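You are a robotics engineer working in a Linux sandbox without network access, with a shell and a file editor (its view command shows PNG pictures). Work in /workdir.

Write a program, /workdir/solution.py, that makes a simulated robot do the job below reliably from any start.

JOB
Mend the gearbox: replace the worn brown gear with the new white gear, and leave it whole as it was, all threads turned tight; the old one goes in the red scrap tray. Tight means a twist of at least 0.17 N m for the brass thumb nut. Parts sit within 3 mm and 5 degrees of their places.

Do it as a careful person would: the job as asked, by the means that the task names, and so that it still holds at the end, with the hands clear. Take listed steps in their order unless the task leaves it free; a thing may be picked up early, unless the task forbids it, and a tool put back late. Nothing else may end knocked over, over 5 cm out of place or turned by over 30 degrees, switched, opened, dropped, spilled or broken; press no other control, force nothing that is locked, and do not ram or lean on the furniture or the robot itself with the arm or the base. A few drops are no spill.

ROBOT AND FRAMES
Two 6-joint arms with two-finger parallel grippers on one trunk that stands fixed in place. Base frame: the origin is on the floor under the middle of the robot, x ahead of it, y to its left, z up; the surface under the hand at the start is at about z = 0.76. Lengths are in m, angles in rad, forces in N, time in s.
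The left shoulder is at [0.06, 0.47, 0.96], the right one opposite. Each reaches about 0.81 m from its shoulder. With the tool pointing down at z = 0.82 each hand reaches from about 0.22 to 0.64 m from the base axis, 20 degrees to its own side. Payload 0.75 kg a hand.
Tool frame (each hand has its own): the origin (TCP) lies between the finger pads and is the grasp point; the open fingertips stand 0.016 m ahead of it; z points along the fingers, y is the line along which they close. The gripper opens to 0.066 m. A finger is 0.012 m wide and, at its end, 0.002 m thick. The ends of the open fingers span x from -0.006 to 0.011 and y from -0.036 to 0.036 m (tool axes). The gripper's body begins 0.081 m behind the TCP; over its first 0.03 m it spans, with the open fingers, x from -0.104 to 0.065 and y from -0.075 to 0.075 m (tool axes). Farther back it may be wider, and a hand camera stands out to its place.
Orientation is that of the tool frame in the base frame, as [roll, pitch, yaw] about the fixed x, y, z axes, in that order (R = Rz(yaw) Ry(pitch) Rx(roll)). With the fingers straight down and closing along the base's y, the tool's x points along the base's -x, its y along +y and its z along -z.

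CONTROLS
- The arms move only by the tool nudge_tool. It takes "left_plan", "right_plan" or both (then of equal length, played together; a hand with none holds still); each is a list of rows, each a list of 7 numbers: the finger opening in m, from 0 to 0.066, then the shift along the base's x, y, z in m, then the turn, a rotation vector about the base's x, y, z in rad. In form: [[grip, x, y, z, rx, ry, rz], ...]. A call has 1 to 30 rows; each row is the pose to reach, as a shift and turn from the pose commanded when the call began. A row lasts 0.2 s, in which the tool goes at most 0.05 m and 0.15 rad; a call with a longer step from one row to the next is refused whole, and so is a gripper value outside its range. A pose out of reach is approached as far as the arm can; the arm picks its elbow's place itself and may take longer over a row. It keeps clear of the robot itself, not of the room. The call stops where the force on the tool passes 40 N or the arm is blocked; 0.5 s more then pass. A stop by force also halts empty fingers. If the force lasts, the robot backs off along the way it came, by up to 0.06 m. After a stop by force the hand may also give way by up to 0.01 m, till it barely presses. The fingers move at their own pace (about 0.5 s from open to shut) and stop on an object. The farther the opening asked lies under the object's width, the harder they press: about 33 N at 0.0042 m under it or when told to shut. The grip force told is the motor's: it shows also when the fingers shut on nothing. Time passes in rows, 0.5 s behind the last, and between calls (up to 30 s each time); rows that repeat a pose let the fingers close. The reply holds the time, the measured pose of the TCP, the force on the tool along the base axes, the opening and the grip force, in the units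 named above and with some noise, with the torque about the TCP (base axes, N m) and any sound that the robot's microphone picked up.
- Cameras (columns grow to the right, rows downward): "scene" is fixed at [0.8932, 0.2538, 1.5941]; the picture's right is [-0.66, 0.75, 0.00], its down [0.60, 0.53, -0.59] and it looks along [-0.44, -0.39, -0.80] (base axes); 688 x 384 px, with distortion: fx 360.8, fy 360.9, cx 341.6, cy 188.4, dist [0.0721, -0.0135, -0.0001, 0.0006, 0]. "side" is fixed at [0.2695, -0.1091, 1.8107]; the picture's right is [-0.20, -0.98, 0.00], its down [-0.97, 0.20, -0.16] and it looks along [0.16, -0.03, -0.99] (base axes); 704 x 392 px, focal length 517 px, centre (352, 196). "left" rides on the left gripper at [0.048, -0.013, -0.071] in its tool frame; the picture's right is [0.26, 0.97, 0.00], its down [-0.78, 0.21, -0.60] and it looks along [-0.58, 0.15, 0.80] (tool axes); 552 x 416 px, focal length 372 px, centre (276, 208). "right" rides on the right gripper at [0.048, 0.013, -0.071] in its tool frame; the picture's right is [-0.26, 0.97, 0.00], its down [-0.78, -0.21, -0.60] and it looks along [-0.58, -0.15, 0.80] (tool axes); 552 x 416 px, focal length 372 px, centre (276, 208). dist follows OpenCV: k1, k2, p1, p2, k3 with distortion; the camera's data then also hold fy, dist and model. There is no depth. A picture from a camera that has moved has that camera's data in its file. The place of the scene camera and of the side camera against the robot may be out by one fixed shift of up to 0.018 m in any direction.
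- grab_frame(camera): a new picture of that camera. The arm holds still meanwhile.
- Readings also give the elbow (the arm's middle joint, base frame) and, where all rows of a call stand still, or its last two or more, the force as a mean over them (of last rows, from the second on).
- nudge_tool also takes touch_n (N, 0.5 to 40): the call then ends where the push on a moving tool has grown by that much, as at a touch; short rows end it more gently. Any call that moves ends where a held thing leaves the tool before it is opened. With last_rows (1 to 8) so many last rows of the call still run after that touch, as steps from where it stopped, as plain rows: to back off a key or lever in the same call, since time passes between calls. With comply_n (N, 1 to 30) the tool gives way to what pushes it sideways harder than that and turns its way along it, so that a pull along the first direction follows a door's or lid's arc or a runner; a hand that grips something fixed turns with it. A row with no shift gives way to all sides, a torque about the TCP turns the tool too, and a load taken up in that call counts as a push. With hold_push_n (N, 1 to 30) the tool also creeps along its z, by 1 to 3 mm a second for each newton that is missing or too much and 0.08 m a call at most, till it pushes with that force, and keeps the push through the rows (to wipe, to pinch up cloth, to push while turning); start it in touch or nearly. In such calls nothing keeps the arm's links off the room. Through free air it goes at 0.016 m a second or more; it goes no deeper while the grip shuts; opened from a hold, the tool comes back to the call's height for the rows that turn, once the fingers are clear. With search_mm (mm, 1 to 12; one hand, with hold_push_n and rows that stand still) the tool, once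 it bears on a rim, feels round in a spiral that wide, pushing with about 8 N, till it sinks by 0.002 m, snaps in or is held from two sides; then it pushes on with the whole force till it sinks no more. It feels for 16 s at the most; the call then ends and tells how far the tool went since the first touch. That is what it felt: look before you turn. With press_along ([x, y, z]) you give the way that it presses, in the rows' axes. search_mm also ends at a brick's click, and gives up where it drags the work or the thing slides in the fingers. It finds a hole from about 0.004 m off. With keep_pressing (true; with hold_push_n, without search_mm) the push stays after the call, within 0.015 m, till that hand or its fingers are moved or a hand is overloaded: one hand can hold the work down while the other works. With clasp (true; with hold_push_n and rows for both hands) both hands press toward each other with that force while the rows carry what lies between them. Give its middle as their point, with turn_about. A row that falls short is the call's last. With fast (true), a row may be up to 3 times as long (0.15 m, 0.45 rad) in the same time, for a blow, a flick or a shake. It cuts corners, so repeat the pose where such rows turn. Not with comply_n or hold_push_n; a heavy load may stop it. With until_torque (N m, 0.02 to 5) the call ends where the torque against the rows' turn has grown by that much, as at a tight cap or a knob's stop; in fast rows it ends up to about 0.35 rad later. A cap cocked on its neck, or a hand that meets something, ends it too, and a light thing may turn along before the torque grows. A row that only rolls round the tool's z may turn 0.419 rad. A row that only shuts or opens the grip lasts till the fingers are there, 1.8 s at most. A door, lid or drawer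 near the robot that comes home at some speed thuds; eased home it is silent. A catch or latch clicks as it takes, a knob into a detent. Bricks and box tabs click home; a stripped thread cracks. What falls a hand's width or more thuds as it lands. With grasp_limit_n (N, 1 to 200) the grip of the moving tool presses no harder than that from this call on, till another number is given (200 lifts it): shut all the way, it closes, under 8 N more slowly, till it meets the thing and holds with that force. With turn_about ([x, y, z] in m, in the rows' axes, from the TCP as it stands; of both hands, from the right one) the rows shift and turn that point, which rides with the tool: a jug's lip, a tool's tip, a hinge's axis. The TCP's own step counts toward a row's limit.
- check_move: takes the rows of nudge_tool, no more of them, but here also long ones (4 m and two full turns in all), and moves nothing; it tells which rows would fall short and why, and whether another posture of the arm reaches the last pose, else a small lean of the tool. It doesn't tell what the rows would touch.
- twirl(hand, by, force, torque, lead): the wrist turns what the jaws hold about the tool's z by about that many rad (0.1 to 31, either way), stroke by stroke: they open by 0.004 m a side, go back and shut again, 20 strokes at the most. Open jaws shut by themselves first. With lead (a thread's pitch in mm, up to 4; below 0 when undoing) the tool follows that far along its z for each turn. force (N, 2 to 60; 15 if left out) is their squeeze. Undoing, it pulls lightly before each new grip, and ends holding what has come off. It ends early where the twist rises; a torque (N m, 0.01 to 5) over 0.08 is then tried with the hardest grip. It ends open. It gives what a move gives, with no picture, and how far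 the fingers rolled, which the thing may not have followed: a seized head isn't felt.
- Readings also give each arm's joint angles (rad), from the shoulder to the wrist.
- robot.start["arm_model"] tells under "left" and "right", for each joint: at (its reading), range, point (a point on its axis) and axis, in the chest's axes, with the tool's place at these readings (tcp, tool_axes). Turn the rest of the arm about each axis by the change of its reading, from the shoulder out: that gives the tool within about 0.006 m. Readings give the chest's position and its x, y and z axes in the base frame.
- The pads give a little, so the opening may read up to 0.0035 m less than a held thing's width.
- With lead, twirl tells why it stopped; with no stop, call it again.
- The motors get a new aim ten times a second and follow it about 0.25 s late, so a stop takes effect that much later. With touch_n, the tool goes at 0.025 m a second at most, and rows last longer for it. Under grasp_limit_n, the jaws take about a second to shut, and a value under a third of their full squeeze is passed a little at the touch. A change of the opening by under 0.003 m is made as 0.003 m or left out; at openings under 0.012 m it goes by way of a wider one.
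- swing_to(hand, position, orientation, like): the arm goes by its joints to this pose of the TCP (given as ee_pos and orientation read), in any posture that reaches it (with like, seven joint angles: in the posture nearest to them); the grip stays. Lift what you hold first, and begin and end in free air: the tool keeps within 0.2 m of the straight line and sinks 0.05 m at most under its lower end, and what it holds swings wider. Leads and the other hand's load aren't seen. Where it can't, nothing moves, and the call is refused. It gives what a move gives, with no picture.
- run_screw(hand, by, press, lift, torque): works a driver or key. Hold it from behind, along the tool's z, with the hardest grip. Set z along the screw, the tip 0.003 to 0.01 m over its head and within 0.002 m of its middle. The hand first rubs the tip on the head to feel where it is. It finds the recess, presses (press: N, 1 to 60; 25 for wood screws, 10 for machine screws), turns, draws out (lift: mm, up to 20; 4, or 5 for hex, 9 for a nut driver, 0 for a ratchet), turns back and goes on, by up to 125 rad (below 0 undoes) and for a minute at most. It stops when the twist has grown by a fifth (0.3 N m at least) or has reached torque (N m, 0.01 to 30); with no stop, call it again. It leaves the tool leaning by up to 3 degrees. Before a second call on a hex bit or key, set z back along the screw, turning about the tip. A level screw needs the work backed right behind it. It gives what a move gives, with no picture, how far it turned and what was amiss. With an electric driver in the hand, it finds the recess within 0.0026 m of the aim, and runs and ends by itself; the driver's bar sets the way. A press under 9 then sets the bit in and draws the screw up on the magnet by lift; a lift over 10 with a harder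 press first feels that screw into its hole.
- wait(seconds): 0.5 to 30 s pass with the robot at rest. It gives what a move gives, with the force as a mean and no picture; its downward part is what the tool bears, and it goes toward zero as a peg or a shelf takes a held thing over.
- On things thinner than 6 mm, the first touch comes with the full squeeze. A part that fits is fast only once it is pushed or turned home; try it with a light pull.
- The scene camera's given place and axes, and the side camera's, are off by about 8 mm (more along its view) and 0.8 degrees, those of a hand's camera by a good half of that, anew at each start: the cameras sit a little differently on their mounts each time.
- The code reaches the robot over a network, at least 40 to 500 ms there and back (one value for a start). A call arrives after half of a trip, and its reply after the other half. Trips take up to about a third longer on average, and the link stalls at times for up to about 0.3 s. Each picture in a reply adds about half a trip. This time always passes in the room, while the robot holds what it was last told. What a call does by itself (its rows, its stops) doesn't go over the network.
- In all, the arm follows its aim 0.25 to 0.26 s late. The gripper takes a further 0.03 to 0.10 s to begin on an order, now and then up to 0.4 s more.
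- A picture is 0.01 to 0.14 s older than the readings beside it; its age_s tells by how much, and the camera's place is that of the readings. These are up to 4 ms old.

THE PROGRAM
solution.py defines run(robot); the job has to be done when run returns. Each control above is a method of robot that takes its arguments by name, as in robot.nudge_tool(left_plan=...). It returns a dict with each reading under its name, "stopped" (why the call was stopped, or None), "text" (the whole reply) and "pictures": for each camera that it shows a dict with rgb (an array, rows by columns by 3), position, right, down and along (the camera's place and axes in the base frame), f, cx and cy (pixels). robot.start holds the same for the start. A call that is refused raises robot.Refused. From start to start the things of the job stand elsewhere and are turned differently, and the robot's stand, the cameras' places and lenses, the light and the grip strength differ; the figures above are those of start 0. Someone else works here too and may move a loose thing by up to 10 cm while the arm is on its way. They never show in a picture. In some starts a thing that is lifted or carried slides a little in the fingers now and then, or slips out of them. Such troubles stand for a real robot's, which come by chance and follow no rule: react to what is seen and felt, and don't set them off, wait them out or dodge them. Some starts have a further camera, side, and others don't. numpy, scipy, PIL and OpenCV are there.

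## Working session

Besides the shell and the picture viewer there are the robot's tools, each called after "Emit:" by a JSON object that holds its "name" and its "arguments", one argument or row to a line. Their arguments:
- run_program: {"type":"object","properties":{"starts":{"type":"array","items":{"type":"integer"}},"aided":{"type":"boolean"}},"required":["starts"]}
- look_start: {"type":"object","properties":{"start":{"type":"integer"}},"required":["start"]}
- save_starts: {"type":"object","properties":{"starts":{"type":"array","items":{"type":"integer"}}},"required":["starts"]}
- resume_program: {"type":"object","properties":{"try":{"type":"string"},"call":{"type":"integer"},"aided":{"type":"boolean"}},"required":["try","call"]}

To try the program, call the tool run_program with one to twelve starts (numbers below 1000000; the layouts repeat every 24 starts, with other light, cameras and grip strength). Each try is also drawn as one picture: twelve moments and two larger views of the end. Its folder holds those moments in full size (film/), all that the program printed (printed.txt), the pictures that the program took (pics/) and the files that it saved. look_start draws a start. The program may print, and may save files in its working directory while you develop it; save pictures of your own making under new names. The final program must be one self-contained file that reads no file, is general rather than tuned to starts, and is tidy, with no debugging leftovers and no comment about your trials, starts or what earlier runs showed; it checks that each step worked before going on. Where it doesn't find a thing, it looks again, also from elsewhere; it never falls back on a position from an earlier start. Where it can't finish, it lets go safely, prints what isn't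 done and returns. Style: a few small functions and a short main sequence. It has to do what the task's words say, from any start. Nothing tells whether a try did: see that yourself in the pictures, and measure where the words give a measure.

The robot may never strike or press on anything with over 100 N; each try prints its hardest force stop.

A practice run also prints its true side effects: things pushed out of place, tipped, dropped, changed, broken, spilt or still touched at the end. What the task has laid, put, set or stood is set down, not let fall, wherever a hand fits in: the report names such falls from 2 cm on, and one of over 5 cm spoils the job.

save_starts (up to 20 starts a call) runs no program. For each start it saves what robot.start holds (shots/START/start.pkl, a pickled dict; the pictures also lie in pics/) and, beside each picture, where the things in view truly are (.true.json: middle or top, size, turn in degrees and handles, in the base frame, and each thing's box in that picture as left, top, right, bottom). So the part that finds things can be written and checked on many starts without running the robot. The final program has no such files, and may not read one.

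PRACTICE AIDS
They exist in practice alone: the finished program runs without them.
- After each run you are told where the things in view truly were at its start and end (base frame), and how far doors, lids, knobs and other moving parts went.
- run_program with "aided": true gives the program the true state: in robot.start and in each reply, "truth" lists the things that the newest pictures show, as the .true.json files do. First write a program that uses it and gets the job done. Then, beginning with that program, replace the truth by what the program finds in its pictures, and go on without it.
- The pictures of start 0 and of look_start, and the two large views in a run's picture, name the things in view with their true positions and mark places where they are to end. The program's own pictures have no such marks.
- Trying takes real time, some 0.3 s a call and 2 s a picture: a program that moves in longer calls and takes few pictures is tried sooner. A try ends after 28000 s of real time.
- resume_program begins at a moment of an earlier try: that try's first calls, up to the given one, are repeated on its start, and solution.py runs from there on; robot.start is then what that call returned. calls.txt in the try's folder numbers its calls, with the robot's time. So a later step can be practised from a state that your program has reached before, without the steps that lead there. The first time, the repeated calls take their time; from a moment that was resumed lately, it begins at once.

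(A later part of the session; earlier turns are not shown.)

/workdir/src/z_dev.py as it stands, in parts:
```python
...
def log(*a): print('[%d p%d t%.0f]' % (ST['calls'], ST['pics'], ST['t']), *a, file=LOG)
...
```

Emit:
{"name": "run_program", "arguments": {
  "starts": [3,4,5,6,7,8,9,10],
  "aided": true
}}

```text
start 3: the program ran to its end; ended at 1555 s after 879 calls; force stops 0; side effects: none; picture: runs/023_start3/film.png
truly, at the start (base frame, m): motor on its service plate middle [0.499, -0.122, 0.818], turned -85.0 degrees; new white gear middle [0.412, 0.195, 0.779], turned 16.0 degrees; gearbox cover middle [0.479, -0.059, 0.831], turned -85.0 degrees; brass thumb nut middle [0.474, -0.013, 0.855], turned -85.0 degrees; brass thumb nut middle [0.483, -0.105, 0.855], turned -85.0 degrees; pull knob middle [0.479, -0.067, 0.877], turned -85.0 degrees; red scrap tray top [0.32, -0.096, 0.764], turned -86.0 degrees; red scrap tray middle [0.32, -0.096, 0.774], turned -86.0 degrees; service board middle [0.449, 0.286, 0.768], turned -90.0 degrees; red motor lead middle [0.755, -0.197, 0.832]; leaflet middle [0.727, 0.242, 0.893], turned -101.0 degrees
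truly, at the end (base frame, m): motor on its service plate middle [0.495, -0.12, 0.818], turned -82.0 degrees; new white gear middle [0.473, -0.066, 0.818], turned 39.0 degrees; gearbox cover middle [0.472, -0.057, 0.831], turned -82.0 degrees; brass thumb nut middle [0.465, -0.012, 0.855], turned -127.0 degrees; brass thumb nut middle [0.477, -0.103, 0.855], turned -67.0 degrees; pull knob middle [0.485, -0.051, 0.859], turned -90.0 degrees; worn brown gear middle [0.319, -0.095, 0.774], turned -131.0 degrees; red scrap tray top [0.32, -0.096, 0.764], turned -86.0 degrees; test block lid middle [0.573, 0.55, 0.79], turned to -0.0 degrees (shut 0.0, open 100.0); quick-connect test block middle [0.58, 0.55, 0.781], turned -90.0 degrees; service board middle [0.449, 0.286, 0.768], turned -90.0 degrees; green screwdriver middle [0.832, -0.603, 0.774], turned 11.0 degrees; drift punch middle [0.73, -0.809, 0.768], turned -168.0 degrees; yellow wire offcut middle [0.738, -0.832, 0.764]; flat file middle [0.805, -0.672, 0.764], turned 9.0 degrees; red wire offcut middle [0.744, -0.834, 0.763]
truly, parts that move: test block lid turns from 0 (shut) to 100 (open) degrees: -0 at the start, -0 to -0 on the way, -0 at the end; upper loop-side guard clip turns from 0 (shut) to 80 (open) degrees: 80 at the start, 80 to 80 on the way, 80 at the end; fan head turns from 0 (shut) to 35 (open) degrees: 0.1 at the start, 0.1 to 0.1 on the way, 0.1 at the end; fan rotor turns from 0 (shut) to 360 (open) degrees: -0.1 at the start, -0.1 to -0.1 on the way, -0.1 at the end; lower loop-side guard clip turns from 0 (shut) to 80 (open) degrees: 80 at the start, 80 to 80 on the way, 80 at the end; meter test key slides from 0 (shut) to 2 (open) mm: -0 at the start, -0 to -0 on the way, -0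 at the end
Setback: the thumb nut is not on its stud
Setback: the knob is not in its place
FAILED in step 13 Unfinished("the knob can't be found")

start 4: the program ran to its end; ended at 1498 s after 771 calls; force stops 0; side effects: none; picture: runs/023_start4/film.png
truly, at the start (base frame, m): motor on its service plate middle [0.479, 0.089, 0.818], turned -87.0 degrees; new white gear middle [0.299, 0.371, 0.779], turned -127.0 degrees; gearbox cover middle [0.46, 0.153, 0.831], turned -87.0 degrees; brass thumb nut middle [0.457, 0.199, 0.855], turned -87.0 degrees; brass thumb nut middle [0.463, 0.107, 0.855], turned -87.0 degrees; pull knob middle [0.46, 0.145, 0.877], turned -87.0 degrees; red scrap tray top [0.326, 0.011, 0.764], turned -87.0 degrees; red scrap tray middle [0.326, 0.011, 0.774], turned -87.0 degrees
truly, at the end (base frame, m): motor on its service plate middle [0.478, 0.089, 0.818], turned -86.0 degrees; new white gear middle [0.46, 0.145, 0.818], turned 160.0 degrees; gearbox cover middle [0.458, 0.153, 0.831], turned -86.0 degrees; brass thumb nut middle [0.456, 0.199, 0.855], turned -150.0 degrees; brass thumb nut middle [0.462, 0.107, 0.855], turned 174.0 degrees; pull knob middle [0.459, 0.145, 0.877], turned -85.0 degrees; worn brown gear middle [0.327, 0.011, 0.774], turned -55.0 degrees; red scrap tray top [0.326, 0.011, 0.764], turned -87.0 degrees; service board middle [0.402, 0.415, 0.768], turned -78.0 degrees; test block lid middle [0.573, 0.65, 0.79], turned to -0.0 degrees (shut 0.0, open 100.0); quick-connect test block middle [0.58, 0.65, 0.781], turned -90.0 degrees
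truly, parts that move: test block lid turns from 0 (shut) to 100 (open) degrees: -0 at the start, -0 to -0 on the way, -0 at the end; upper loop-side guard clip turns from 0 (shut) to 80 (open) degrees: 80 at the start, 80 to 80 on the way, 80 at the end; fan head turns from 0 (shut) to 35 (open) degrees: 0.1 at the start, 0.1 to 0.1 on the way, 0.1 at the end
Setback: the cover is not where it was
Setback: it found no way there; nothing moved
Setback: the fingers missed the cover
DONE real 2109

start 5: the program ran to its end; ended at 1797 s after 928 calls; force stops 0; side effects: none; picture: runs/023_start5/film.png
truly, at the start (base frame, m): motor on its service plate middle [0.487, -0.136, 0.818], turned -100.0 degrees; new white gear middle [0.397, 0.061, 0.776], turned 118.0 degrees; gearbox cover middle [0.484, -0.069, 0.831], turned -100.0 degrees; brass thumb nut middle [0.492, -0.024, 0.855], turned -100.0 degrees; brass thumb nut middle [0.476, -0.114, 0.855], turned -100.0 degrees; pull knob middle [0.482, -0.077, 0.877], turned -100.0 degrees; red scrap tray top [0.309, -0.219, 0.764], turned -84.0 degrees; service board middle [0.422, 0.18, 0.768], turned -99.0 degrees; red scrap tray middle [0.309, -0.219, 0.774], turned -84.0 degrees
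truly, at the end (base frame, m): motor on its service plate middle [0.487, -0.13, 0.818], turned -101.0 degrees; new white gear middle [0.483, -0.072, 0.818], turned 141.0 degrees; gearbox cover middle [0.485, -0.063, 0.831], turned -101.0 degrees; brass thumb nut middle [0.493, -0.018, 0.855], turned -176.0 degrees; brass thumb nut middle [0.476, -0.109, 0.855], turned 151.0 degrees; pull knob middle [0.483, -0.071, 0.877], turned -102.0 degrees; worn brown gear middle [0.31, -0.216, 0.774], turned -136.0 degrees; red scrap tray top [0.309, -0.219, 0.764], turned -84.0 degrees; test block lid middle [0.572, 0.45, 0.79], turned to -0.0 degrees (shut 0.0, open 100.0); quick-connect test block middle [0.58, 0.45, 0.781], turned -90.0 degrees; red scrap tray middle [0.309, -0.219, 0.774], turned -84.0 degrees; service board middle [0.422, 0.18, 0.768], turned -99.0 degrees
truly, parts that move: test block lid turns from 0 (shut) to 100 (open) degrees: -0 at the start, -0 to -0 on the way, -0 at the end; meter test key slides from 0 (shut) to 2 (open) mm: -0 at the start, -0 to -0 on the way, -0 at the end; upper loop-side guard clip turns from 0 (shut) to 80 (open) degrees: 80 at the start, 80 to 80 on the way, 80 at the end; fan head turns from 0 (shut) to 35 (open) degrees: 0.1 at the start, 0.1 to 0.1 on the way, 0.1 at the end; fan tilt joint turns from 0 (shut) to 25 (open) degrees: -0 at the start, -0 to -0 on the way, -0 at the end
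Setback: the cover doesn't go home
Setback: it found no way there; nothing moved
Setback: the cover doesn't go home
Setback: the fingers don't get around the thumb nut
DONE real 2604

start 6: the program ran to its end; ended at 1205 s after 720 calls; force stops 0; side effects: none; picture: runs/023_start6/film.png
truly, at the start (base frame, m): motor on its service plate middle [0.484, -0.091, 0.818], turned -81.0 degrees; new white gear middle [0.442, 0.189, 0.779], turned -130.0 degrees; gearbox cover middle [0.459, -0.029, 0.831], turned -81.0 degrees; brass thumb nut middle [0.451, 0.016, 0.855], turned -81.0 degrees; brass thumb nut middle [0.466, -0.074, 0.855], turned -81.0 degrees; pull knob middle [0.46, -0.037, 0.877], turned -81.0 degrees; red scrap tray top [0.313, -0.139, 0.764], turned -92.0 degrees; service board middle [0.427, 0.257, 0.768], turned -105.0 degrees; red scrap tray middle [0.313, -0.139, 0.774], turned -92.0 degrees; leaflet middle [0.722, 0.124, 0.893], turned -91.0 degrees
truly, at the end (base frame, m): motor on its service plate middle [0.483, -0.091, 0.818], turned -81.0 degrees; new white gear middle [0.459, -0.037, 0.818], turned -110.0 degrees; gearbox cover middle [0.459, -0.029, 0.831], turned -81.0 degrees; brass thumb nut middle [0.45, 0.016, 0.855], turned -142.0 degrees; brass thumb nut middle [0.465, -0.074, 0.855], turned 162.0 degrees; pull knob middle [0.459, -0.037, 0.877], turned -96.0 degrees; worn brown gear middle [0.311, -0.137, 0.774], turned -130.0 degrees; red scrap tray top [0.313, -0.139, 0.764], turned -92.0 degrees; test block lid middle [0.572, 0.5, 0.79], turned to -0.0 degrees (shut 0.0, open 100.0); quick-connect test block middle [0.58, 0.5, 0.781], turned -90.0 degrees; service board middle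 [0.427, 0.257, 0.768], turned -105.0 degrees; new white capacitor middle [0.531, 0.737, 0.769], turned -70.0 degrees
truly, parts that move: test block lid turns from 0 (shut) to 100 (open) degrees: -0 at the start, -0 to -0 on the way, -0 at the end; upper loop-side guard clip turns from 0 (shut) to 80 (open) degrees: 80 at the start, 80 to 80 on the way, 80 at the end; fan head turns from 0 (shut) to 35 (open) degrees: 0.1 at the start, 0.1 to 0.1 on the way, 0.1 at the end; fan tilt joint turns from 0 (shut) to 25 (open) degrees: -0 at the start, -0 to -0 on the way, -0 at the end; lower loop-side guard clip turns from 0 (shut) to 80 (open) degrees: 80 at the start, 80 to 80 on the way, 80 at the end
DONE real 1837

start 7: the program ran to its end; ended at 1166 s after 680 calls; force stops 0; side effects: none; picture: runs/023_start7/film.png
truly, at the start (base frame, m): motor on its service plate middle [0.503, 0.08, 0.818], turned -93.0 degrees; new white gear middle [0.388, 0.429, 0.779], turned 147.0 degrees; gearbox cover middle [0.491, 0.145, 0.831], turned -93.0 degrees; brass thumb nut middle [0.494, 0.191, 0.855], turned -93.0 degrees; brass thumb nut middle [0.489, 0.1, 0.855], turned -93.0 degrees; pull knob middle [0.491, 0.137, 0.877], turned -93.0 degrees; red scrap tray top [0.308, 0.101, 0.764], turned -85.0 degrees; red scrap tray middle [0.308, 0.101, 0.774], turned -85.0 degrees
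truly, at the end (base frame, m): motor on its service plate middle [0.503, 0.08, 0.818], turned -93.0 degrees; new white gear middle [0.491, 0.138, 0.818], turned 58.0 degrees; gearbox cover middle [0.492, 0.146, 0.831], turned -93.0 degrees; brass thumb nut middle [0.494, 0.192, 0.855], turned -129.0 degrees; brass thumb nut middle [0.489, 0.1, 0.855], turned -125.0 degrees; pull knob middle [0.491, 0.138, 0.877], turned -94.0 degrees; worn brown gear middle [0.31, 0.101, 0.774], turned -56.0 degrees; red scrap tray top [0.308, 0.101, 0.764], turned -85.0 degrees; service board middle [0.412, 0.468, 0.768], turned -91.0 degrees; test block lid middle [0.573, 0.75, 0.79], turned to -0.0 degrees (shut 0.0, open 100.0)
truly, parts that move: test block lid turns from 0 (shut) to 100 (open) degrees: -0 at the start, -0 to -0 on the way, -0 at the end; fan head turns from 0 (shut) to 35 (open) degrees: 0.1 at the start, 0.1 to 0.1 on the way, 0.1 at the end; lower loop-side guard clip turns from 0 (shut) to 80 (open) degrees: 80 at the start, 80 to 80 on the way, 80 at the end; fan rotor turns from 0 (shut) to 360 (open) degrees: -0.1 at the start, -0.1 to -0.1 on the way, -0.1 at the end; fan tilt joint turns from 0 (shut) to 25 (open) degrees: -0 at the start, -0 to -0 on the way, -0 at the end
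DONE real 1738

start 8: the program ran to its end; ended at 1784 s after 835 calls; force stops 0; side effects: none; picture: runs/023_start8/film.png
truly, at the start (base frame, m): motor on its service plate middle [0.509, -0.205, 0.818], turned -85.0 degrees; new white gear middle [0.419, 0.053, 0.779], turned -40.0 degrees; gearbox cover middle [0.488, -0.141, 0.831], turned -85.0 degrees; brass thumb nut middle [0.484, -0.095, 0.855], turned -85.0 degrees; brass thumb nut middle [0.492, -0.187, 0.855], turned -85.0 degrees; pull knob middle [0.489, -0.149, 0.877], turned -85.0 degrees; red scrap tray top [0.333, -0.294, 0.764], turned -79.0 degrees; red scrap tray middle [0.333, -0.294, 0.774], turned -79.0 degrees; test block lid middle [0.573, 0.35, 0.79], turned to -0.0 degrees (shut 0.0, open 100.0); new white capacitor middle [0.531, 0.587, 0.769], turned -70.0 degrees; quick-connect test block middle [0.58, 0.35, 0.781], turned -90.0 degrees; new black capacitor middle [0.603, 0.619, 0.769], turned -20.0 degrees
truly, at the end (base frame, m): motor on its service plate middle [0.514, -0.199, 0.818], turned -88.0 degrees; new white gear middle [0.498, -0.143, 0.818], turned -16.0 degrees; gearbox cover middle [0.498, -0.134, 0.831], turned -89.0 degrees; brass thumb nut middle [0.496, -0.089, 0.855], turned -139.0 degrees; brass thumb nut middle [0.499, -0.181, 0.855], turned -142.0 degrees; pull knob middle [0.513, -0.13, 0.859], turned -84.0 degrees; worn brown gear middle [0.337, -0.294, 0.774], turned -134.0 degrees; red scrap tray top [0.333, -0.294, 0.764], turned -79.0 degrees; red scrap tray middle [0.333, -0.294, 0.774], turned -79.0 degrees; new white capacitor middle [0.531, 0.587, 0.769], turned -70.0 degrees; meter test key middle [0.558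, 0.7, 0.798], slid to -0.0 (shut 0.0, open 0.002); test block lid middle [0.573, 0.35, 0.79], turned to -0.0 degrees (shut 0.0, open 100.0); new black capacitor middle [0.603, 0.619, 0.769], turned -20.0 degrees; quick-connect test block middle [0.58, 0.35, 0.781], turned -90.0 degrees; insulating tape middle [0.52, 0.8, 0.769], turned -90.0 degrees
truly, parts that move: test block lid turns from 0 (shut) to 100 (open) degrees: -0 at the start, -0 to -0 on the way, -0 at the end; meter test key slides from 0 (shut) to 2 (open) mm: -0 at the start, -0 to -0 on the way, -0 at the end; fan head turns from 0 (shut) to 35 (open) degrees: 0.1 at the start, 0.1 to 0.1 on the way, 0.1 at the end; fan tilt joint turns from 0 (shut) to 25 (open) degrees: -0 at the start, -0 to -0 on the way, -0 at the end; fan rotor turns from 0 (shut) to 360 (open) degrees: -0.1 at the start, -0.1 to -0.1 on the way, -0.1 at the end; lower loop-side guard clip turns from 0 (shut) to 80 (open) degrees: 80 at the start, 80 to 80 on the way, 80 at the end; meter needle turns from 0 (shut) to 90 (open) degrees: 0 at the start, 0 to 0 on the way, 0 at the end
Setback: the gearbox is not where it was
Setback: the knob is not in its place
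FAILED in step 13 Unfinished("the knob can't be found")

start 9: the program ran to its end; ended at 1514 s after 757 calls; force stops 0; side effects: none; picture: runs/023_start9/film.png
truly, at the start (base frame, m): motor on its service plate middle [0.49, -0.127, 0.818], turned -85.0 degrees; new white gear middle [0.306, 0.103, 0.779], turned 65.0 degrees; gearbox cover middle [0.469, -0.064, 0.831], turned -85.0 degrees; brass thumb nut middle [0.465, -0.018, 0.855], turned -85.0 degrees; brass thumb nut middle [0.473, -0.11, 0.855], turned -85.0 degrees; pull knob middle [0.47, -0.072, 0.877], turned -85.0 degrees; red scrap tray top [0.306, -0.233, 0.764], turned -85.0 degrees; service board middle [0.412, 0.176, 0.768], turned -84.0 degrees; red scrap tray middle [0.306, -0.233, 0.774], turned -85.0 degrees
truly, at the end (base frame, m): motor on its service plate middle [0.489, -0.127, 0.818], turned -84.0 degrees; new white gear middle [0.468, -0.072, 0.818], turned 78.0 degrees; gearbox cover middle [0.468, -0.063, 0.831], turned -84.0 degrees; brass thumb nut middle [0.463, -0.018, 0.855], turned 110.0 degrees; brass thumb nut middle [0.318, -0.086, 0.769], turned -81.0 degrees; pull knob middle [0.432, -0.375, 0.773], turned -166.0 degrees; worn brown gear middle [0.306, -0.232, 0.774], turned -131.0 degrees; red scrap tray top [0.306, -0.233, 0.764], turned -85.0 degrees; test block lid middle [0.573, 0.45, 0.79], turned to -0.0 degrees (shut 0.0, open 100.0); new white capacitor middle [0.531, 0.687, 0.769], turned -70.0 degrees; quick-connect test block middle [0.58, 0.45, 0.781], turned -90.0 degrees; taped splice middle [0.714, -0.407, 0.765], turned -90.0 degrees; green screwdriver middle [0.832, -0.703, 0.774], turned 11.0 degrees;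 red scrap tray middle [0.306, -0.233, 0.774], turned -85.0 degrees; new black capacitor middle [0.603, 0.719, 0.769], turned -20.0 degrees; meter test key middle [0.558, 0.8, 0.798], slid to -0.0 (shut 0.0, open 0.002)
truly, parts that move: test block lid turns from 0 (shut) to 100 (open) degrees: -0 at the start, -0 to -0 on the way, -0 at the end; meter test key slides from 0 (shut) to 2 (open) mm: -0 at the start, -0 to -0 on the way, -0 at the end; upper loop-side guard clip turns from 0 (shut) to 80 (open) degrees: 80 at the start, 80 to 80 on the way, 80 at the end; fan head turns from 0 (shut) to 35 (open) degrees: 0.1 at the start, 0.1 to 0.1 on the way, 0.1 at the end; fan tilt joint turns from 0 (shut) to 25 (open) degrees: -0 at the start, -0 to -0 on the way, -0 at the end
Setback: the fingers don't get around the knob
Setback: the new gear is not where it was
Setback: the gearbox is not where it was
FAILED in step 12 Unfinished("the thumb nut can't be found")

start 10: the program ran to its end; ended at 1125 s after 668 calls; force stops 0; side effects: none; picture: runs/023_start10/film.png
truly, at the start (base frame, m): motor on its service plate middle [0.485, -0.2, 0.818], turned -85.0 degrees; new white gear middle [0.367, 0.104, 0.779], turned -77.0 degrees; gearbox cover middle [0.464, -0.137, 0.831], turned -85.0 degrees; brass thumb nut middle [0.46, -0.091, 0.855], turned -85.0 degrees; brass thumb nut middle [0.468, -0.183, 0.855], turned -85.0 degrees; pull knob middle [0.465, -0.145, 0.877], turned -85.0 degrees; red scrap tray top [0.329, -0.236, 0.764], turned -85.0 degrees; service board middle [0.401, 0.101, 0.768], turned -75.0 degrees; red scrap tray middle [0.329, -0.236, 0.774], turned -85.0 degrees
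truly, at the end (base frame, m): motor on its service plate middle [0.483, -0.2, 0.818], turned -84.0 degrees; new white gear middle [0.463, -0.145, 0.818], turned -53.0 degrees; gearbox cover middle [0.462, -0.136, 0.831], turned -85.0 degrees; brass thumb nut middle [0.458, -0.091, 0.855], turned -119.0 degrees; brass thumb nut middle [0.467, -0.182, 0.855], turned -141.0 degrees; pull knob middle [0.463, -0.145, 0.877], turned -85.0 degrees; red scrap tray top [0.329, -0.236, 0.764], turned -85.0 degrees; new white capacitor middle [0.531, 0.637, 0.769], turned -70.0 degrees; test block lid middle [0.572, 0.4, 0.79], turned to -0.0 degrees (shut 0.0, open 100.0); red scrap tray middle [0.329, -0.236, 0.774], turned -85.0 degrees; quick-connect test block middle [0.58, 0.4, 0.781], turned -90.0 degrees; new black capacitor middle [0.603, 0.669, 0.769], turned -20.0 degrees
truly, parts that move: test block lid turns from 0 (shut) to 100 (open) degrees: -0 at the start, -0 to -0 on the way, -0 at the end; meter test key slides from 0 (shut) to 2 (open) mm: -0 at the start, -0 to -0 on the way, -0 at the end; upper loop-side guard clip turns from 0 (shut) to 80 (open) degrees: 80 at the start, 80 to 80 on the way, 80 at the end; fan head turns from 0 (shut) to 35 (open) degrees: 0.1 at the start, 0.1 to 0.1 on the way, 0.1 at the end; lower loop-side guard clip turns from 0 (shut) to 80 (open) degrees: 80 at the start, 80 to 80 on the way, 80 at the end; fan tilt joint turns from 0 (shut) to 25 (open) degrees: -0 at the start, -0 to -0 on the way, -0 at the end
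DONE real 1730
```

```bash
cd /workdir; cat > sb.sh <<'EOF'
#!/bin/bash
# sb.sh run n-th-setback lines-before lines-after
n=$(grep -n "Setback:\|FAILED" runs/$1/log.txt | grep -v run_path | sed -n "${2}p" | cut -d: -f1)
sed -n "$((n-${3:-14})),$((n+${4:-0}))p" runs/$1/log.txt | grep -v "^ \|Trace" | sed 's/  */ /g; s/ tilt / t/; s/ yaw / y/' | cut -c1-150
EOF
chmod +x sb.sh; for r in 3 8 4 6 10; do echo "== $r"; sed -n '/STEP 13/,$p' runs/023_start$r/log.txt | grep -v "track box\|settle\|^ \|fit KNOB" | sed 's/  */ /g' | cut -c1-170 | tail -n +6 | head -22; done
```

```text
== 3
[790 p206 t1390] hold [ 2.73 0.42 29.91] tilt [-4.97 -0.11]
[791 p206 t1393] line miss [3.5 0.6 2.6] r W [ 457.7 -370.7 811.2] z[5.1 1.1] F[ 1.3 -0.1 -5.2] w20.3
[793 p207 t1397] hold [ 2.3 0.22 30.93] tilt [-4.89 -0.13]
[795 p208 t1400] hold [ 2.28 0.27 30.93] tilt [-4.87 -0.2 ]
[797 p209 t1404] hold [ 2.21 0.23 31.07] tilt [-4.84 -0.25]
[799 p210 t1407] hold [ 2.23 0.25 31.02] tilt [-4.82 -0.3 ]
[800 p210 t1410] line miss [-0.4 -0.8 3.6] r G [ 9.1 -0.5 57.7] z[-4.7 0.2] F[6.8 5.6 1.9] w20.3
[801 p210 t1412] line miss [-0.6 -1. 4.6] r G [ 9.3 -0.6 51.7] z[-5.1 0.7] F[7.2 7.1 9.4] w20.3
[802 p210 t1415] send {'hold_push_n': 18, 'press_along': [0, 0, -1]} r G [ 9.2 -0.7 51.2] z[-5.7 1.4] F[-1.2 -1.3 20.4] w20.3 M[-0.48 0.52 -0.08] q6 -0.96
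[803 p210 t1417] line miss [ 9.7 11.7 32.1] r G [-1.6 11.5 79.2] z[-7.7 4.9] F[-13.5 -13.9 -2.9] w20.3
[804 p210 t1420] send {'hold_push_n': 18, 'press_along': [0, 0, -1]} r G [-6.3 14. 34. ] z[-8.9 6.2] F[0.7 2.2 5.9] w20.3 M[-0.2 0.09 -0.06] q6 -0.91
[805 p210 t1421] grip r G [-2.1 13. 25.9] z[-8.4 5.6] F[1.9 1.1 3.2] w36.2 ff 0.0
[806 p210 t1425] line miss [4.4 0.8 2.8] r G [-2.2 17.4 68.7] z[-8.3 5.9] F[ 0.5 0.3 -5.1] w36.2
[807 p211 t1425] match KNOB 0.08 at [461.4 -60.1 860.9] tilt 0.0 yaw -81.6
[807 p211 t1425] ON PIN knob [-0.98 -0.12 19.32] 0.08
[807 p211 t1425] Setback: the knob is not in its place
[808 p211 t1426] grip r G [-1.9 16.3 69.4] z[-8.4 5.9] F[ 4.3 5.5 -3.7] w46.2 ff 0.1
[809 p211 t1430] line miss [1. 0.9 0.5] r G [ -2.6 17.5 109.9] z[-8.5 5.9] F[-14.4 -14.8 -4. ] w46.2
[813 p213 t1436] match KNOB 0.21 at [463.7 -60. 867.8] tilt 0.0 yaw -81.5
[813 p213 t1436] ON PIN knob [-0.15 2.26 26.24] 0.21
[815 p214 t1439] match KNOB 0.44 at [582.2 63.5 765. ] tilt 1.3 yaw 0.0
[815 p214 t1439] match KNOB 0.19 at [ 449.8 -126.8 767.3] tilt 0.5 yaw -0.0
== 8
[740 p185 t1578] hold [-0.35 0.11 25.07] tilt [ 0.43 -0.03]
[741 p185 t1582] line miss [ 1.1 0.2 -0.8] r W [ 338.6 -111.7 802.3] z[-0.3 -0.4] F[-0.6 -0.6 -6. ] w20.3
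[743 p186 t1586] hold [-0.86 0. 26.3 ] tilt [0.44 0.02]
[745 p187 t1590] hold [-0.9 -0. 26.41] tilt [0.44 0.04]
[747 p188 t1594] hold [-0.88 0.01 26.39] tilt [0.45 0.08]
[749 p189 t1598] hold [-0.91 -0. 26.45] tilt [0.45 0.11]
[751 p190 t1602] hold [-0.9 -0.01 26.42] tilt [0.45 0.14]
[753 p191 t1606] hold [-0.9 -0.01 26.42] tilt [0.46 0.16]
[755 p192 t1610] hold [-0.91 -0.02 26.44] tilt [0.47 0.17]
[757 p193 t1615] hold [-0.91 -0.02 26.44] tilt [0.47 0.18]
[758 p193 t1618] line miss [-0.3 -1. 0.4] r G [ 9.7 -0.3 49.8] z[ 0.6 -0.2] F[2.2 0.7 3.8] w20.3
[759 p193 t1620] line miss [-0. -0.4 3.9] r G [ 9.1 -0. 46.3] z[ 0.3 -0.2] F[ 0.4 -0.1 6.6] w20.3
[760 p193 t1623] send {'hold_push_n': 18, 'press_along': [0, 0, -1]} r G [ 9. -0. 45.9] z[-0.2 0.4] F[-1.4 -0.1 21.5] w20.3 M[-0.34 0.38 0.15] q6 -1.03
[761 p193 t1626] line miss [2.8 2.1 9.4] r G [ 6.9 3. 51.9] z[-0.1 1.4] F[-23.7 -18.2 -8.7] w20.3
[762 p193 t1628] send {'hold_push_n': 18, 'press_along': [0, 0, -1]} r G [ 4.3 3.8 51.3] z[-1.3 3.1] F[-8.5 -6.7 21.9] w20.3 M[-0.45 0.89 0.06] q6 -0.97
[763 p193 t1631] line miss [21.9 18.4 46.5] r G [-7.3 23.7 88.9] z[-4.8 7.5] F[-15. -9.8 -3. ] w20.3
[764 p193 t1634] send {'hold_push_n': 18, 'press_along': [0, 0, -1]} r G [-9.1 26.5 38.9] z[-5.4 8.5] F[2. 2.8 5.3] w20.3 M[-0.05 0.11 -0.07] q6 -1.08
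[765 p193 t1636] grip r G [-10.1 26.4 40. ] z[-5.4 8.6] F[-4.4 -1.9 -1.1] w36.2 ff 0.0
[766 p193 t1640] line miss [ -2.4 -1.5 -13.2] r G [-8.9 23.8 66.8] z[-4.8 7.2] F[-1.7 -0.7 -4.7] w36.2
[767 p194 t1640] match KNOB 0.12 at [ 502.8 -141.3 856.5] tilt 0.0 yaw -87.3
[767 p194 t1640] ON PIN knob [ 0.49 0.66 16.49] 0.12
[767 p194 t1640] Setback: the knob is not in its place
== 4
[752 p205 t1460] grip l W [313. 157.8 785.4] z[-0. -0.] F[-0.9 0.8 3.7] w20.2 ff 32.7
[753 p206 t1460] hold [ 1.27 -0.12 27.31] tilt [ 0.07 -0.02]
[754 p206 t1464] line miss [ 1.5 -1. 1.5] l W [314.5 156.8 806.9] z[ 0.2 -0.2] F[-1.4 -0.2 -6.1] w20.2
[756 p207 t1467] hold [ 1.34 -0.13 27.03] tilt [0.09 0. ]
[758 p208 t1470] hold [ 1.15 -0.08 27.42] tilt [ 0.08 -0.01]
[760 p209 t1474] hold [ 1.31 -0.12 27.08] tilt [0.06 0.03]
[762 p210 t1478] hold [ 1.28 -0.13 27.14] tilt [0.05 0.04]
[763 p210 t1481] line miss [0.5 0.2 1.7] l G [ 9.2 0.7 51.8] z[-0.3 -0. ] F[-1.1 1.3 1.9] w20.2
[764 p210 t1483] line miss [ 0.4 -0.1 4. ] l G [ 9.4 0.5 47.1] z[0.1 0.2] F[ 6.2 -5.3 8.9] w20.2
[765 p210 t1486] SOUND ['heard: snap'] [('heard', 'snap')]
[765 p210 t1486] send {'hold_push_n': 18, 'press_along': [0, 0, -1]} l G [ 9.1 0.1 46. ] z[0.7 0.8] F[-2.1 1.9 19.3] w20.2 M[0.29 0.45 0.03] q6 0.82
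[766 p210 t1488] grip l G [ 9.3 -0.4 46. ] z[0.8 0.5] F[ 2. -2.1 0. ] w36.2 ff 0.0
[767 p210 t1492] line miss [ 0.2 0.9 -22.1] l G [ 8.4 -0.1 63.8] z[-0.1 -0.2] F[ 0.8 -0.2 -5.3] w36.2
[768 p211 t1492] match KNOB 0.79 at [458.6 142.5 861.1] tilt 0.0 yaw -86.5
[768 p211 t1492] ON PIN knob [-0.05 0.14 18.6 ] 0.79
[768 p211 t1492] STEP 14 withdraw real 2103 cpu 48
[770 p211 t1498] DONE real 2109
== 6
[701 p179 t1164] grip r W [ 407.5 -325.7 786. ] z[13.2 7.7] F[1.7 2.4 4.5] w20.2 ff 32.5
[702 p180 t1164] hold [ 4.07 0.11 27.07] tilt [-15.13 0.13]
[703 p180 t1167] line miss [ 2.3 -0.7 2.4] r W [ 409.8 -326.4 808.4] z[13.8 7.5] F[ 0.4 -0.6 -5. ] w20.2
[705 p181 t1171] hold [ 4.12 0.14 27.08] tilt [-15.04 0.05]
[707 p182 t1174] hold [ 4.14 0.19 26.98] tilt [-14.9 -0.03]
[709 p183 t1176] hold [ 4.17 0.18 26.89] tilt [-14.79 -0.07]
[711 p184 t1179] hold [ 4.12 0.15 26.98] tilt [-14.69 -0.12]
[712 p184 t1182] line miss [0.9 1.2 7.8] r G [ 9.9 1.1 58. ] z[-15.1 0.6] F[10.7 10.4 7.5] w20.2
[713 p184 t1190] STOP stopped in row 2 (right hand): it sank and bears again, or is held from two sides; the commanded pose is now the measured one
[713 p184 t1190] send {'hold_push_n': 5, 'search_mm': 5} r G [12.7 -1.7 46.8] z[-16.4 2.6] F[-3.3 -2.7 -0.7] w20.2 M[ 0.06 -0.14 -0.01] q6 -1.05
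[714 p184 t1191] line miss [-0.1 -0.7 4. ] r G [11.6 -0.2 47.2] z[-14.8 0.2] F[-16.2 -15.6 2.3] w20.2
[715 p184 t1194] SOUND ['heard: snap'] [('heard', 'snap')]
[715 p184 t1194] send {'hold_push_n': 18, 'press_along': [0, 0, -1]} r G [11.7 -0.1 45.8] z[-15.2 0.5] F[-3.9 -6.4 20.2] w20.2 M[-0.35 0.45 0.06] q6 -1.04
[716 p184 t1196] grip r G [11.8 -1.2 45.9] z[-15.1 0.2] F[-7.4 -7.4 -1.9] w36.2 ff 0.1
[717 p184 t1199] line miss [ 3.6 1.7 -19.8] r G [10.8 2.6 66.1] z[-14.9 0.6] F[-4.6 -4.7 -4.7] w36.2
[718 p185 t1199] match KNOB 0.79 at [467.6 -36.5 861.1] tilt 0.0 yaw -80.4
[718 p185 t1199] ON PIN knob [ 0.73 -0.59 19. ] 0.79
[718 p185 t1199] STEP 14 withdraw real 1830 cpu 42
[720 p185 t1205] DONE real 1837
== 10
[646 p167 t1086] grip r W [ 478.2 -467.9 787. ] z[0.2 0.1] F[-1.6 -0.5 3. ] w20.2 ff 32.4
[647 p168 t1086] hold [ 0.76 0.24 29.96] tilt [-0.19 0.12]
[648 p168 t1088] line miss [ 2.7 -1.4 0.8] r W [ 480.9 -469.3 807.8] z[0.8 0.2] F[ 0. 0.4 -6.2] w20.2
[650 p169 t1093] hold [ 0.15 0.1 31.3 ] tilt [-0.18 0.07]
[652 p170 t1096] hold [ 0.11 0.1 31.41] tilt [-0.19 0.04]
[654 p171 t1098] hold [ 0.14 0.15 31.36] tilt [-0.17 -0.02]
[656 p172 t1101] hold [ 0.18 0.18 31.25] tilt [-0.17 -0.06]
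[658 p173 t1104] hold [ 0.18 0.16 31.25] tilt [-0.15 -0.11]
[660 p174 t1107] hold [ 0.17 0.17 31.29] tilt [-0.15 -0.15]
[661 p174 t1110] line miss [-0.2 -0.3 1.3] r G [ 8.2 -0.2 55.6] z[-0.1 0. ] F[-0.9 -1.6 3.6] w20.2
[662 p174 t1112] line miss [0.1 0. 3.6] r G [ 7.9 0.2 50.9] z[-0.4 0.2] F[1.7 0.5 4.2] w20.2
[663 p174 t1114] send {'hold_push_n': 18, 'press_along': [0, 0, -1]} r G [ 7.8 0.6 49.6] z[-0.9 0.8] F[-2.8 -1.9 19.3] w20.2 M[-0.45 0.35 0.06] q6 -1.00
[664 p174 t1115] SOUND ['heard: snap'] [('heard', 'snap')]
[664 p174 t1115] grip r G [ 7.6 0.6 34.1] z[-0.5 0.2] F[1.1 1.1 4. ] w36.2 ff 0.0
[665 p174 t1119] line miss [2.7 0.3 3.2] r G [ 7.6 3.4 77.3] z[-0.5 0.9] F[-0.2 0.1 -5.9] w36.2
[666 p175 t1119] match KNOB 0.73 at [ 465.3 -156.1 860.7] tilt 0.0 yaw -85.4
[666 p175 t1119] ON PIN knob [ 0.75 0.38 19.56] 0.73
[666 p175 t1119] STEP 14 withdraw real 1723 cpu 37
[668 p175 t1125] DONE real 1730
```

```bash
cd /workdir && grep -h -B1 -A2 "hold_push_n': 1," runs/023_start{3,4,10}/log.txt | grep -v "^--" | sed "s/  */ /g; s/{'hold_push_n': 1, 'press_along': \[0, 0, -1\]}/PUSH/; s/ M\[.*//; s/z\[[^]]*\]//" | cut -c1-110 | head -76; tail -12 runs/023_start4/calls.txt | cut -c1-250
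```

```text
[51 p23 t95] line miss [1.6 0.3 2.1] l W [309. 17.7 796.5]  F[ 0.1 -1.3 3.3] w13.8
[52 p23 t96] send PUSH l W [308.7 18.1 793.9]  F[0.3 0.5 2.5] w13.8
[53 p23 t97] grip l W [308.9 17.9 793. ]  F[ 1.9 -3.3 2.5] w45.9 ff 0.0
[54 p23 t101] line miss [ 1.9 -3.1 1.3] l W [310.6 14.9 834.3]  F[ 1.2 -0.5 -5.9] w45.9
[72 p30 t136] line miss [ 0. -1.4 0.6] r W [ 453.9 -373.3 782.3]  F[1.6 2.3 3.2] w18.6
[73 p30 t137] send PUSH r W [ 453.8 -373.4 780.5]  F[1.8 0.9 3.9] w18.6
[74 p30 t139] grip r W [ 453.5 -373.1 780.1]  F[-0.3 -0.4 2.1] w45.6 ff 0.1
[75 p30 t142] line miss [-0. -0.9 -1.4] r W [ 449.4 -375.5 818.4]  F[ 2.8 1.1 -4.9] w45.6
[179 p50 t323] line miss [0.2 0.1 0.1] r W [ 373.6 -322.1 787.6]  F[1.9 2.1 3.1] w23.5
[180 p50 t325] send PUSH r W [ 373.2 -322.2 786.2]  F[0.9 1.8 2.9] w23.5
[181 p50 t326] grip r W [ 371.2 -323.3 784.5]  F[-3.8 -0.5 1.8] w46.4 ff 0.2
[182 p50 t330] line miss [ 0.8 0.3 -0.2] r W [ 371.5 -323. 824.4]  F[ 0.1 0.6 -6.4] w46.4
[321 p79 t569] line miss [-1.6 -1.8 -2.6] r W [ 330.5 -214.1 785.7]  F[-3.9 -2.1 3.8] w23.5
[322 p79 t571] send PUSH r W [ 330.5 -214.1 785.7]  F[-4.5 -2.2 6.1] w23.5
[323 p79 t572] grip r W [ 331.6 -213.5 784.8]  F[-0.7 0. 4.7] w45.6 ff 0.1
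[324 p79 t576] line miss [2. 2.1 2. ] r W [ 326.9 -217.1 825.9]  F[ 5.3 5.3 -3.7] w45.6
[341 p86 t608] line miss [-1. -1.6 0. ] r W [ 349.7 -447.6 792.7]  F[1. 2. 3.6] w55.1
[342 p86 t610] send PUSH r W [ 349.4 -447.8 791.2]  F[0.3 0.4 2.2] w55.1
[343 p86 t611] grip r W [ 349.2 -447.7 791.1]  F[0.1 0.4 2.5] w65.9 ff 0.0
[344 p86 t614] line miss [ 1.9 1.2 -0.2] r W [ 346.8 -446.4 830.6]  F[-0.9 1.3 -6. ] w65.9
[361 p93 t647] line miss [-1.2 0.2 -0.7] r W [ 526.4 -371.4 775.4]  F[-1.1 0.6 3. ] w18.9
[362 p93 t649] send PUSH r W [ 526.4 -371.5 775.2]  F[0.4 0.1 6. ] w18.9
[363 p93 t650] grip r W [ 524.8 -365.5 775.2]  F[-6.2 1.4 5.9] w45.4 ff 0.1
[364 p93 t654] line miss [ 2.1 -2.1 1.9] r W [ 523.6 -368.9 817. ]  F[ 1.9 0.9 -6. ] w45.9
[381 p100 t685] line miss [-1.7 -0.1 -0.4] r W [304.7 -96.3 791.6]  F[ 0. -2.1 3.6] w14.3
[382 p100 t687] send PUSH r W [304.7 -96.2 790.5]  F[-0.3 -0.6 3.2] w14.3
[383 p100 t688] grip r W [304.6 -96.3 790.3]  F[-0.5 -3.2 2.6] w46.2 ff 0.0
[384 p100 t692] line miss [ 1.6 1. -0.4] r W [304. -98. 829.7]  F[ 0.3 -0.4 -6.1] w46.2
[59 p27 t114] line miss [ 2.1 -0.8 2.4] l W [312.2 160. 789.1]  F[ 0.3 -1.5 3.5] w20.3
[60 p27 t116] send PUSH l W [312.2 159.9 788.2]  F[-0.3 -1.4 3.4] w20.3
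[61 p27 t117] grip l W [311.9 160. 787.6]  F[ 1.1 -0.9 3.8] w46.3 ff 0.0
[62 p27 t121] line miss [ 3.7 -1.5 2.3] l W [315.4 158.7 829.8]  F[-0.6 -0.3 -4.9] w46.3
[152 p46 t295] line miss [-1.2 1.4 0.5] l W [286.1 233.6 782.6]  F[-3.6 2.9 1.8] w23.8
[153 p46 t296] send PUSH l W [285.9 233.7 781.3]  F[-0.7 1.7 2.7] w23.8
[154 p46 t298] grip l W [287.3 232.8 781.5]  F[ 1.2 -1.7 1.2] w45.7 ff 0.0
[155 p46 t301] line miss [ 1. -1.4 -0.1] l W [288.4 231.3 821.3]  F[-1.3 1.1 -5.9] w45.7
[241 p64 t466] line miss [-0.4 0.4 -0.4] l W [268.3 113.7 785. ]  F[0. 1.2 3. ] w23.4
[242 p64 t467] send PUSH l W [267.8 113.6 783. ]  F[-0.1 1.2 2.6] w23.4
[243 p64 t469] grip l W [267.4 113.3 783. ]  F[-0.4 -0.5 -0.8] w46.4 ff 0.0
[244 p64 t473] line miss [-0.7 0.3 -4.3] l W [266.8 113.5 818.7]  F[-0.4 -0.6 -5.4] w46.4
[259 p70 t504] line miss [-4.5 -2.9 -3. ] l W [373.2 616.5 789. ]  F[-2.5 -3.2 2.4] w55.3
[260 p70 t505] send PUSH l W [373.3 616.8 788.6]  F[-3.2 -2.2 2.9] w55.3
[261 p70 t507] grip l W [373.4 616.8 788.6]  F[-0.6 0.7 0.5] w66.1 ff 0.1
[262 p70 t511] line miss [ 1.4 1.5 -1.5] l W [375.5 618.8 827.1]  F[-0.1 -1.9 -5.6] w66.1
[277 p76 t542] line miss [-0.4 1.8 -0.1] l W [571.5 449.8 778.9]  F[ 2.8 -1.1 2.7] w18.7
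[278 p76 t544] send PUSH l W [570.9 450.2 777.1]  F[ 1.7 -0.7 3.2] w18.7
[279 p76 t545] grip l W [570. 450.7 776.2]  F[-3.2 -0.3 3.3] w45.7 ff 0.0
[280 p76 t549] line miss [3.4 0.1 1. ] l W [573.3 450.7 817.2]  F[ 0.3 -0.5 -5.6] w45.7
[299 p84 t586] line miss [-1. 2.7 -2.3] l W [325.2 9.3 788.7]  F[-4.3 6.7 2.4] w14.8
[300 p84 t588] send PUSH l W [325.6 8.9 787.8]  F[-3.2 4.1 3.6] w14.8
[301 p84 t590] grip l W [325.8 9.3 787.7]  F[ 0.6 -0.2 0.4] w45.7 ff 0.0
[302 p84 t593] line miss [ 2.2 -3.3 -3.4] l W [327.9 5.5 824.4]  F[-0.1 -0.1 -5. ] w45.7
[54 p24 t90] line miss [ 1.2 0.8 -3.1] l W [299.5 -68.8 800.5]  F[-2.3 8.4 2.9] w13.9
[55 p24 t91] send PUSH l W [299.6 -69.2 800.4]  F[-2.1 10.1 5.9] w13.9
[56 p24 t93] grip l W [299. -68.3 795.6]  F[-5.1 11. 1.9] w45.9 ff 0.1
[57 p24 t96] line miss [-0.3 -1.6 0.4] l W [293.2 -59.7 834.3]  F[ 4.8 -9.7 -2.8] w45.9
[74 p30 t127] line miss [-1. -2.6 2.5] r W [ 478.5 -469.7 792.3]  F[0.5 1.1 3.3] w20.2
[75 p30 t129] send PUSH r W [ 478.5 -469.7 791.1]  F[2.4 1.2 3.7] w20.2
[76 p30 t130] grip r W [ 478.3 -469.8 790.9]  F[1.9 0.5 5.1] w46.2 ff 0.1
[77 p30 t133] line miss [ 4.6 -0.5 2.6] r W [ 483.1 -470.2 833.5]  F[ 0.9 0.4 -5.6] w46.2
[166 p49 t281] line miss [-1.7 -2.4 1.4] r W [ 360.2 -408.8 787.8]  F[-2.1 -0.3 2.1] w23.5
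[167 p49 t282] send PUSH r W [ 360.5 -408.6 786.6]  F[-0.5 0.5 3. ] w23.5
[168 p49 t283] grip r W [ 360.3 -407.9 786.7]  F[-0.6 1.2 3.5] w46.5 ff 0.0
[169 p49 t287] line miss [ 2.4 -0.1 -0.2] r W [ 362.4 -408.1 826.5]  F[-1.7 0.5 -5.7] w46.5
[259 p68 t436] line miss [-0.9 0.1 0.2] r W [ 395.5 -478.9 786.8]  F[-7.4 1.6 2.2] w23.4
[260 p68 t438] send PUSH r W [ 396. -479.2 786.4]  F[-7. 0.4 2. ] w23.4
[261 p68 t439] grip r W [ 396.4 -480.5 785.8]  F[-6.5 0.3 2.9] w46.4 ff 0.1
[262 p68 t442] line miss [ 2.5 -0.4 0.7] r W [ 399.1 -480.8 826.5]  F[-0.8 -1. -6.2] w46.4
[279 p75 t474] line miss [0.6 0.2 0.6] r W [ 469.6 -592.5 793. ]  F[1.9 0.3 2.4] w55.2
[280 p75 t475] send PUSH r W [ 469.5 -592.8 791.4]  F[ 1.9 -0.4 3.7] w55.2
[281 p75 t476] grip r W [ 468.5 -591.9 790.7]  F[-3.1 0.6 2.6] w66.0 ff 0.1
[282 p75 t479] line miss [ 0.7 -1.4 -1.4] r W [ 469.8 -593.7 829.3]  F[-0.8 0.5 -5.9] w66.0
[299 p82 t509] line miss [ 1.6 -1.3 1.4] r W [ 296.4 -363.9 779.5]  F[ 0.9 -0.4 3.4] w18.8
[300 p82 t511] send PUSH r W [ 296.3 -364. 778. ]  F[1.7 0.5 3.7] w18.8
[301 p82 t512] grip r W [ 295.6 -364.2 777.2]  F[ 0.5 -0.5 2. ] w45.8 ff 0.0
[302 p82 t515] line miss [ 0.2 -1. -2. ] r W [ 295.7 -365.2 815.2]  F[-1.3 0. -6.7] w45.8
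759 1474.0 s nudge_tool
760 1474.3 s grab_frame
761 1477.5 s nudge_tool
762 1477.9 s grab_frame
763 1480.7 s nudge_tool
764 1482.8 s nudge_tool
765 1485.6 s nudge_tool
766 1487.9 s nudge_tool
767 1491.5 s nudge_tool
768 1491.8 s grab_frame
769 1496.5 s nudge_tool
770 1498.1 s nudge_tool
```

```bash
cd /workdir && echo "== 3"; ./sb.sh 023_start3 1 16 8; echo "== 4"; ./sb.sh 023_start4 1 1 0;  ./sb.sh 023_start4 2 8 0; ./sb.sh 023_start4 3 12 0; echo "== 8"; ./sb.sh 023_start8 1 12 6
```

```text
== 3
[503 p149 t901] track box 0.81 at [465.2 -54.7 842.7] t0.2 y-83.8
[504 p149 t904] line miss [-1.2 -0.7 1.8] r G [-41.4 -5.3 31. ] z[-8.1 9.2] F[-0.7 -0.2 4.7] w22.7
[505 p149 t906] grip r G [-40.4 -5.1 29. ] z[-7.8 9.2] F[-6.3 -8.7 0. ] w35.6 ff 0.0
[508 p150 t908] track box 0.78 at [465.3 -54.5 843. ] t0.2 y-83.7
[508 p150 t908] match NUT 0.74 at [459.8 -9.2 848.9] t0.2 y-83.7
[508 p150 t908] ON PIN thumb nut [ 0.35 -0.58 5.94] 0.74
[509 p150 t911] NUT 5.94 [-13.08 10.03 -0.86] [-0.93 2. 1.85]
[510 p150 t914] line miss [12.6 -9.2 0.8] r G [-33.8 9.7 32.3] z[-8. 9.7] F[-0.3 -7.4 1.5] w35.6
[511 p150 t915] NUT 5.94 [-11.32 9.35 -1.34] [0.12 0.35 0.91]
[512 p150 t917] line miss [11.3 -9.1 1.2] r G [-34.1 8.4 32.8] z[-7.9 9.2] F[18.8 14. 3.3] w35.6
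[513 p150 t918] NUT 5.94 [-11.25 9.2 -1.35] [-0.06 0.18 1.04]
[514 p150 t920] line miss [10.1 -9.5 1.7] r G [-33.7 7.2 33.2] z[-7.9 8.8] F[ -2.8 -10.6 -3.4] w35.6
[516 p150 t925] line miss [-3.9 1.4 0.9] r G [-35.4 3.6 59. ] z[-7.9 8. ] F[-1. -1.3 -4.2] w35.6
[518 p151 t928] track box 0.69 at [460.5 -53. 836.9] t0.8 y-80.6
[518 p151 t928] match NUT 0.64 at [449.3 -10.3 848. ] t0.1 y-80.6
[518 p151 t928] ON PIN thumb nut [ 2.04 -4.09 11.11] 0.64
[518 p151 t928] Setback: the thumb nut is not on its stud
[519 p151 t929] grip r G [-38.6 4.8 75.8] z[-6.7 8.3] F[2.8 0.5 1.8] w45.6 ff 0.0
[520 p151 t933] line miss [2. 1.3 0.1] r G [-39.5 7. 115.9] z[-6.6 8.4] F[-12.9 -14.9 -4.2] w45.6
[522 p152 t934] track box 0.76 at [456.3 -55.7 842.6] t0.2 y-80.6
[524 p153 t937] track box 0.82 at [456.7 -56. 843.2] t0.2 y-80.5
[524 p153 t937] match NUT 0.82 at [448.5 -11.1 849.2] t0.1 y-80.5
[524 p153 t937] ON PIN thumb nut [ 0.36 -0.78 6.07] 0.82
[526 p154 t939] track box 0.82 at [456. -56. 842.9] t0.4 y-80.5
[529 p155 t942] track box 0.77 at [456.4 -56.4 843.2] t0.1 y-80.8
== 4
[369 p111 t717] track COVER 0.12 at [377.3 629.7 771.2] t0.1 y31.0
[369 p111 t717] Setback: the cover is not where it was
[377 p114 t734] match COVER 0.47 at [382.6 706.4 753.8] t2.7 y33.4
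[377 p114 t734] match COVER 0.63 at [366.8 689.8 763.5] t5.0 y32.1
[379 p115 t738] match COVER 0.48 at [370.7 695.9 756.8] t1.7 y-146.6
[379 p115 t738] match COVER 0.66 at [326.2 665.8 757.2] t0.4 y-146.7
[379 p115 t738] match COVER 0.28 at [437. 600.2 764.7] t0.6 y-119.8
[379 p115 t738] match COVER 0.49 at [473.1 747. 762.8] t0.9 y-90.7
[379 p115 t738] match COVER 0.22 at [412.2 806.2 768.9] t0.4 y-90.8
[381 p116 t744] track box 0.94 at [459.1 150.2 842. ] t0.1 y-87.1
[382 p116 t746] Setback: it found no way there; nothing moved
[383 p116 t747] grip l G [ 5.6 -5.5 89.9] z[-1. -1.4] F[-8.2 6.8 -3.4] w65.7 ff 0.1
[384 p116 t751] line miss [ 1.9 -1. 2. ] l G [ 6.7 -3.7 131.8] z[-1. -1.3] F[ 0.4 -0.1 -5.3] w65.7
[386 p117 t754] track box 0.88 at [458.8 149.5 841.8] t0.1 y-87.1
[388 p118 t757] track box 0.95 at [459.3 149.7 841.6] t0.1 y-87.1
[388 p118 t757] match COVER 0.53 at [461.7 142.7 846. ] t0.0 y-87.2
[388 p118 t757] ON PIN cover [-0.82 2.01 4.3 ] 0.53
[390 p119 t760] track box 0.90 at [458.6 149.6 841.8] t0.2 y-87.1
[393 p120 t765] track box 0.97 at [459.2 149.7 842. ] t0.2 y-87.2
[394 p120 t768] settle miss [-0.4 0.3 -1.5] l G [ 7.7 -0.4 54.8] z[-0.5 0.1] F[ 2.4 -1.9 3.6] w65.7
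[395 p121 t768] track box 0.93 at [459.3 149.8 842.1] t0.0 y-87.3
[396 p121 t771] line miss [-0.4 -0.4 0.5] l G [ 8.4 -0.4 34.8] z[0.1 0.3] F[ 1.1 -2.4 3.1] w65.7
[397 p121 t773] grip l G [ 8. -0.4 32.4] z[0.2 0.4] F[ 3.7 -5.1 5.1] w5.8 ff 32.5
[397 p121 t773] Setback: the fingers missed the cover
== 8
[258 p68 t572] line miss [ 1.1 0.5 -0.1] r W [ 403.6 -415.9 785. ] z[1. 0.] F[-0.2 0.6 3. ] w23.2
[259 p68 t574] send {'hold_push_n': 1, 'press_along': [0, 0, -1]} r W [ 403.6 -415.9 784.6] z[1. 0.] F[-0.2 1. 3.1] w23.2 M[-0.02 0.1 -0.1 ] q6 0.06
[260 p68 t575] grip r W [ 403. -415.8 784.1] z[0.9 0. ] F[-1.3 1.1 2.7] w46.2 ff 0.0
[261 p68 t579] line miss [ 1.6 0.3 -0.9] r W [ 403.9 -415.5 823.2] z[0.7 0.2] F[-1.3 0.3 -6.6] w46.2
[262 p69 t579] track NUT 0.85 at [ 404.9 -416.1 755.9] t0.6 y-120.0
[262 p69 t579] STEP 5 take_off cover real 826 cpu 23
[264 p70 t584] track box 0.79 at [ 491.1 -138.9 841. ] t0.3 y-84.2
[267 p71 t589] track box 0.79 at [ 491.5 -138.7 840.5] t0.1 y-84.1
[268 p71 t593] settle miss [ 0.7 -2.5 -1.4] r G [10.5 0.5 20.6] z[0.2 0.2] F[-0.9 -0.3 3.1] w65.9
[269 p72 t593] track box 0.70 at [ 491.1 -139.5 841.3] t0.3 y-84.4
[270 p72 t597] settle miss [-0.1 -0.7 -1.2] r G [ 8.7 -0.2 20.8] z[-0. -0.1] F[ 0.7 -0.3 2.5] w65.9
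[271 p73 t597] track box 0.58 at [ 490.9 -140.5 841.9] t0.4 y-84.4
[271 p73 t597] Setback: the gearbox is not where it was
[272 p73 t599] grip r G [ 8.8 -0.4 20.4] z[ 0.1 -0.2] F[ 0.3 -0.8 2.7] w65.9 ff 0.1
[273 p73 t603] line miss [2.9 1.5 3.3] r G [ 7.5 2.7 63.7] z[-0.1 0.1] F[-0.5 -0.6 -4.4] w65.9
[275 p74 t606] track box 0.79 at [ 491.3 -139.1 840.8] t0.3 y-84.2
[277 p75 t610] track box 0.82 at [ 492. -139.9 842.1] t0.3 y-84.0
[277 p75 t610] match COVER 0.91 at [ 492.9 -147.4 810.8] t0.1 y-84.1
[277 p75 t610] ON PIN cover [ -0.47 0.11 -31.29] 0.91
```

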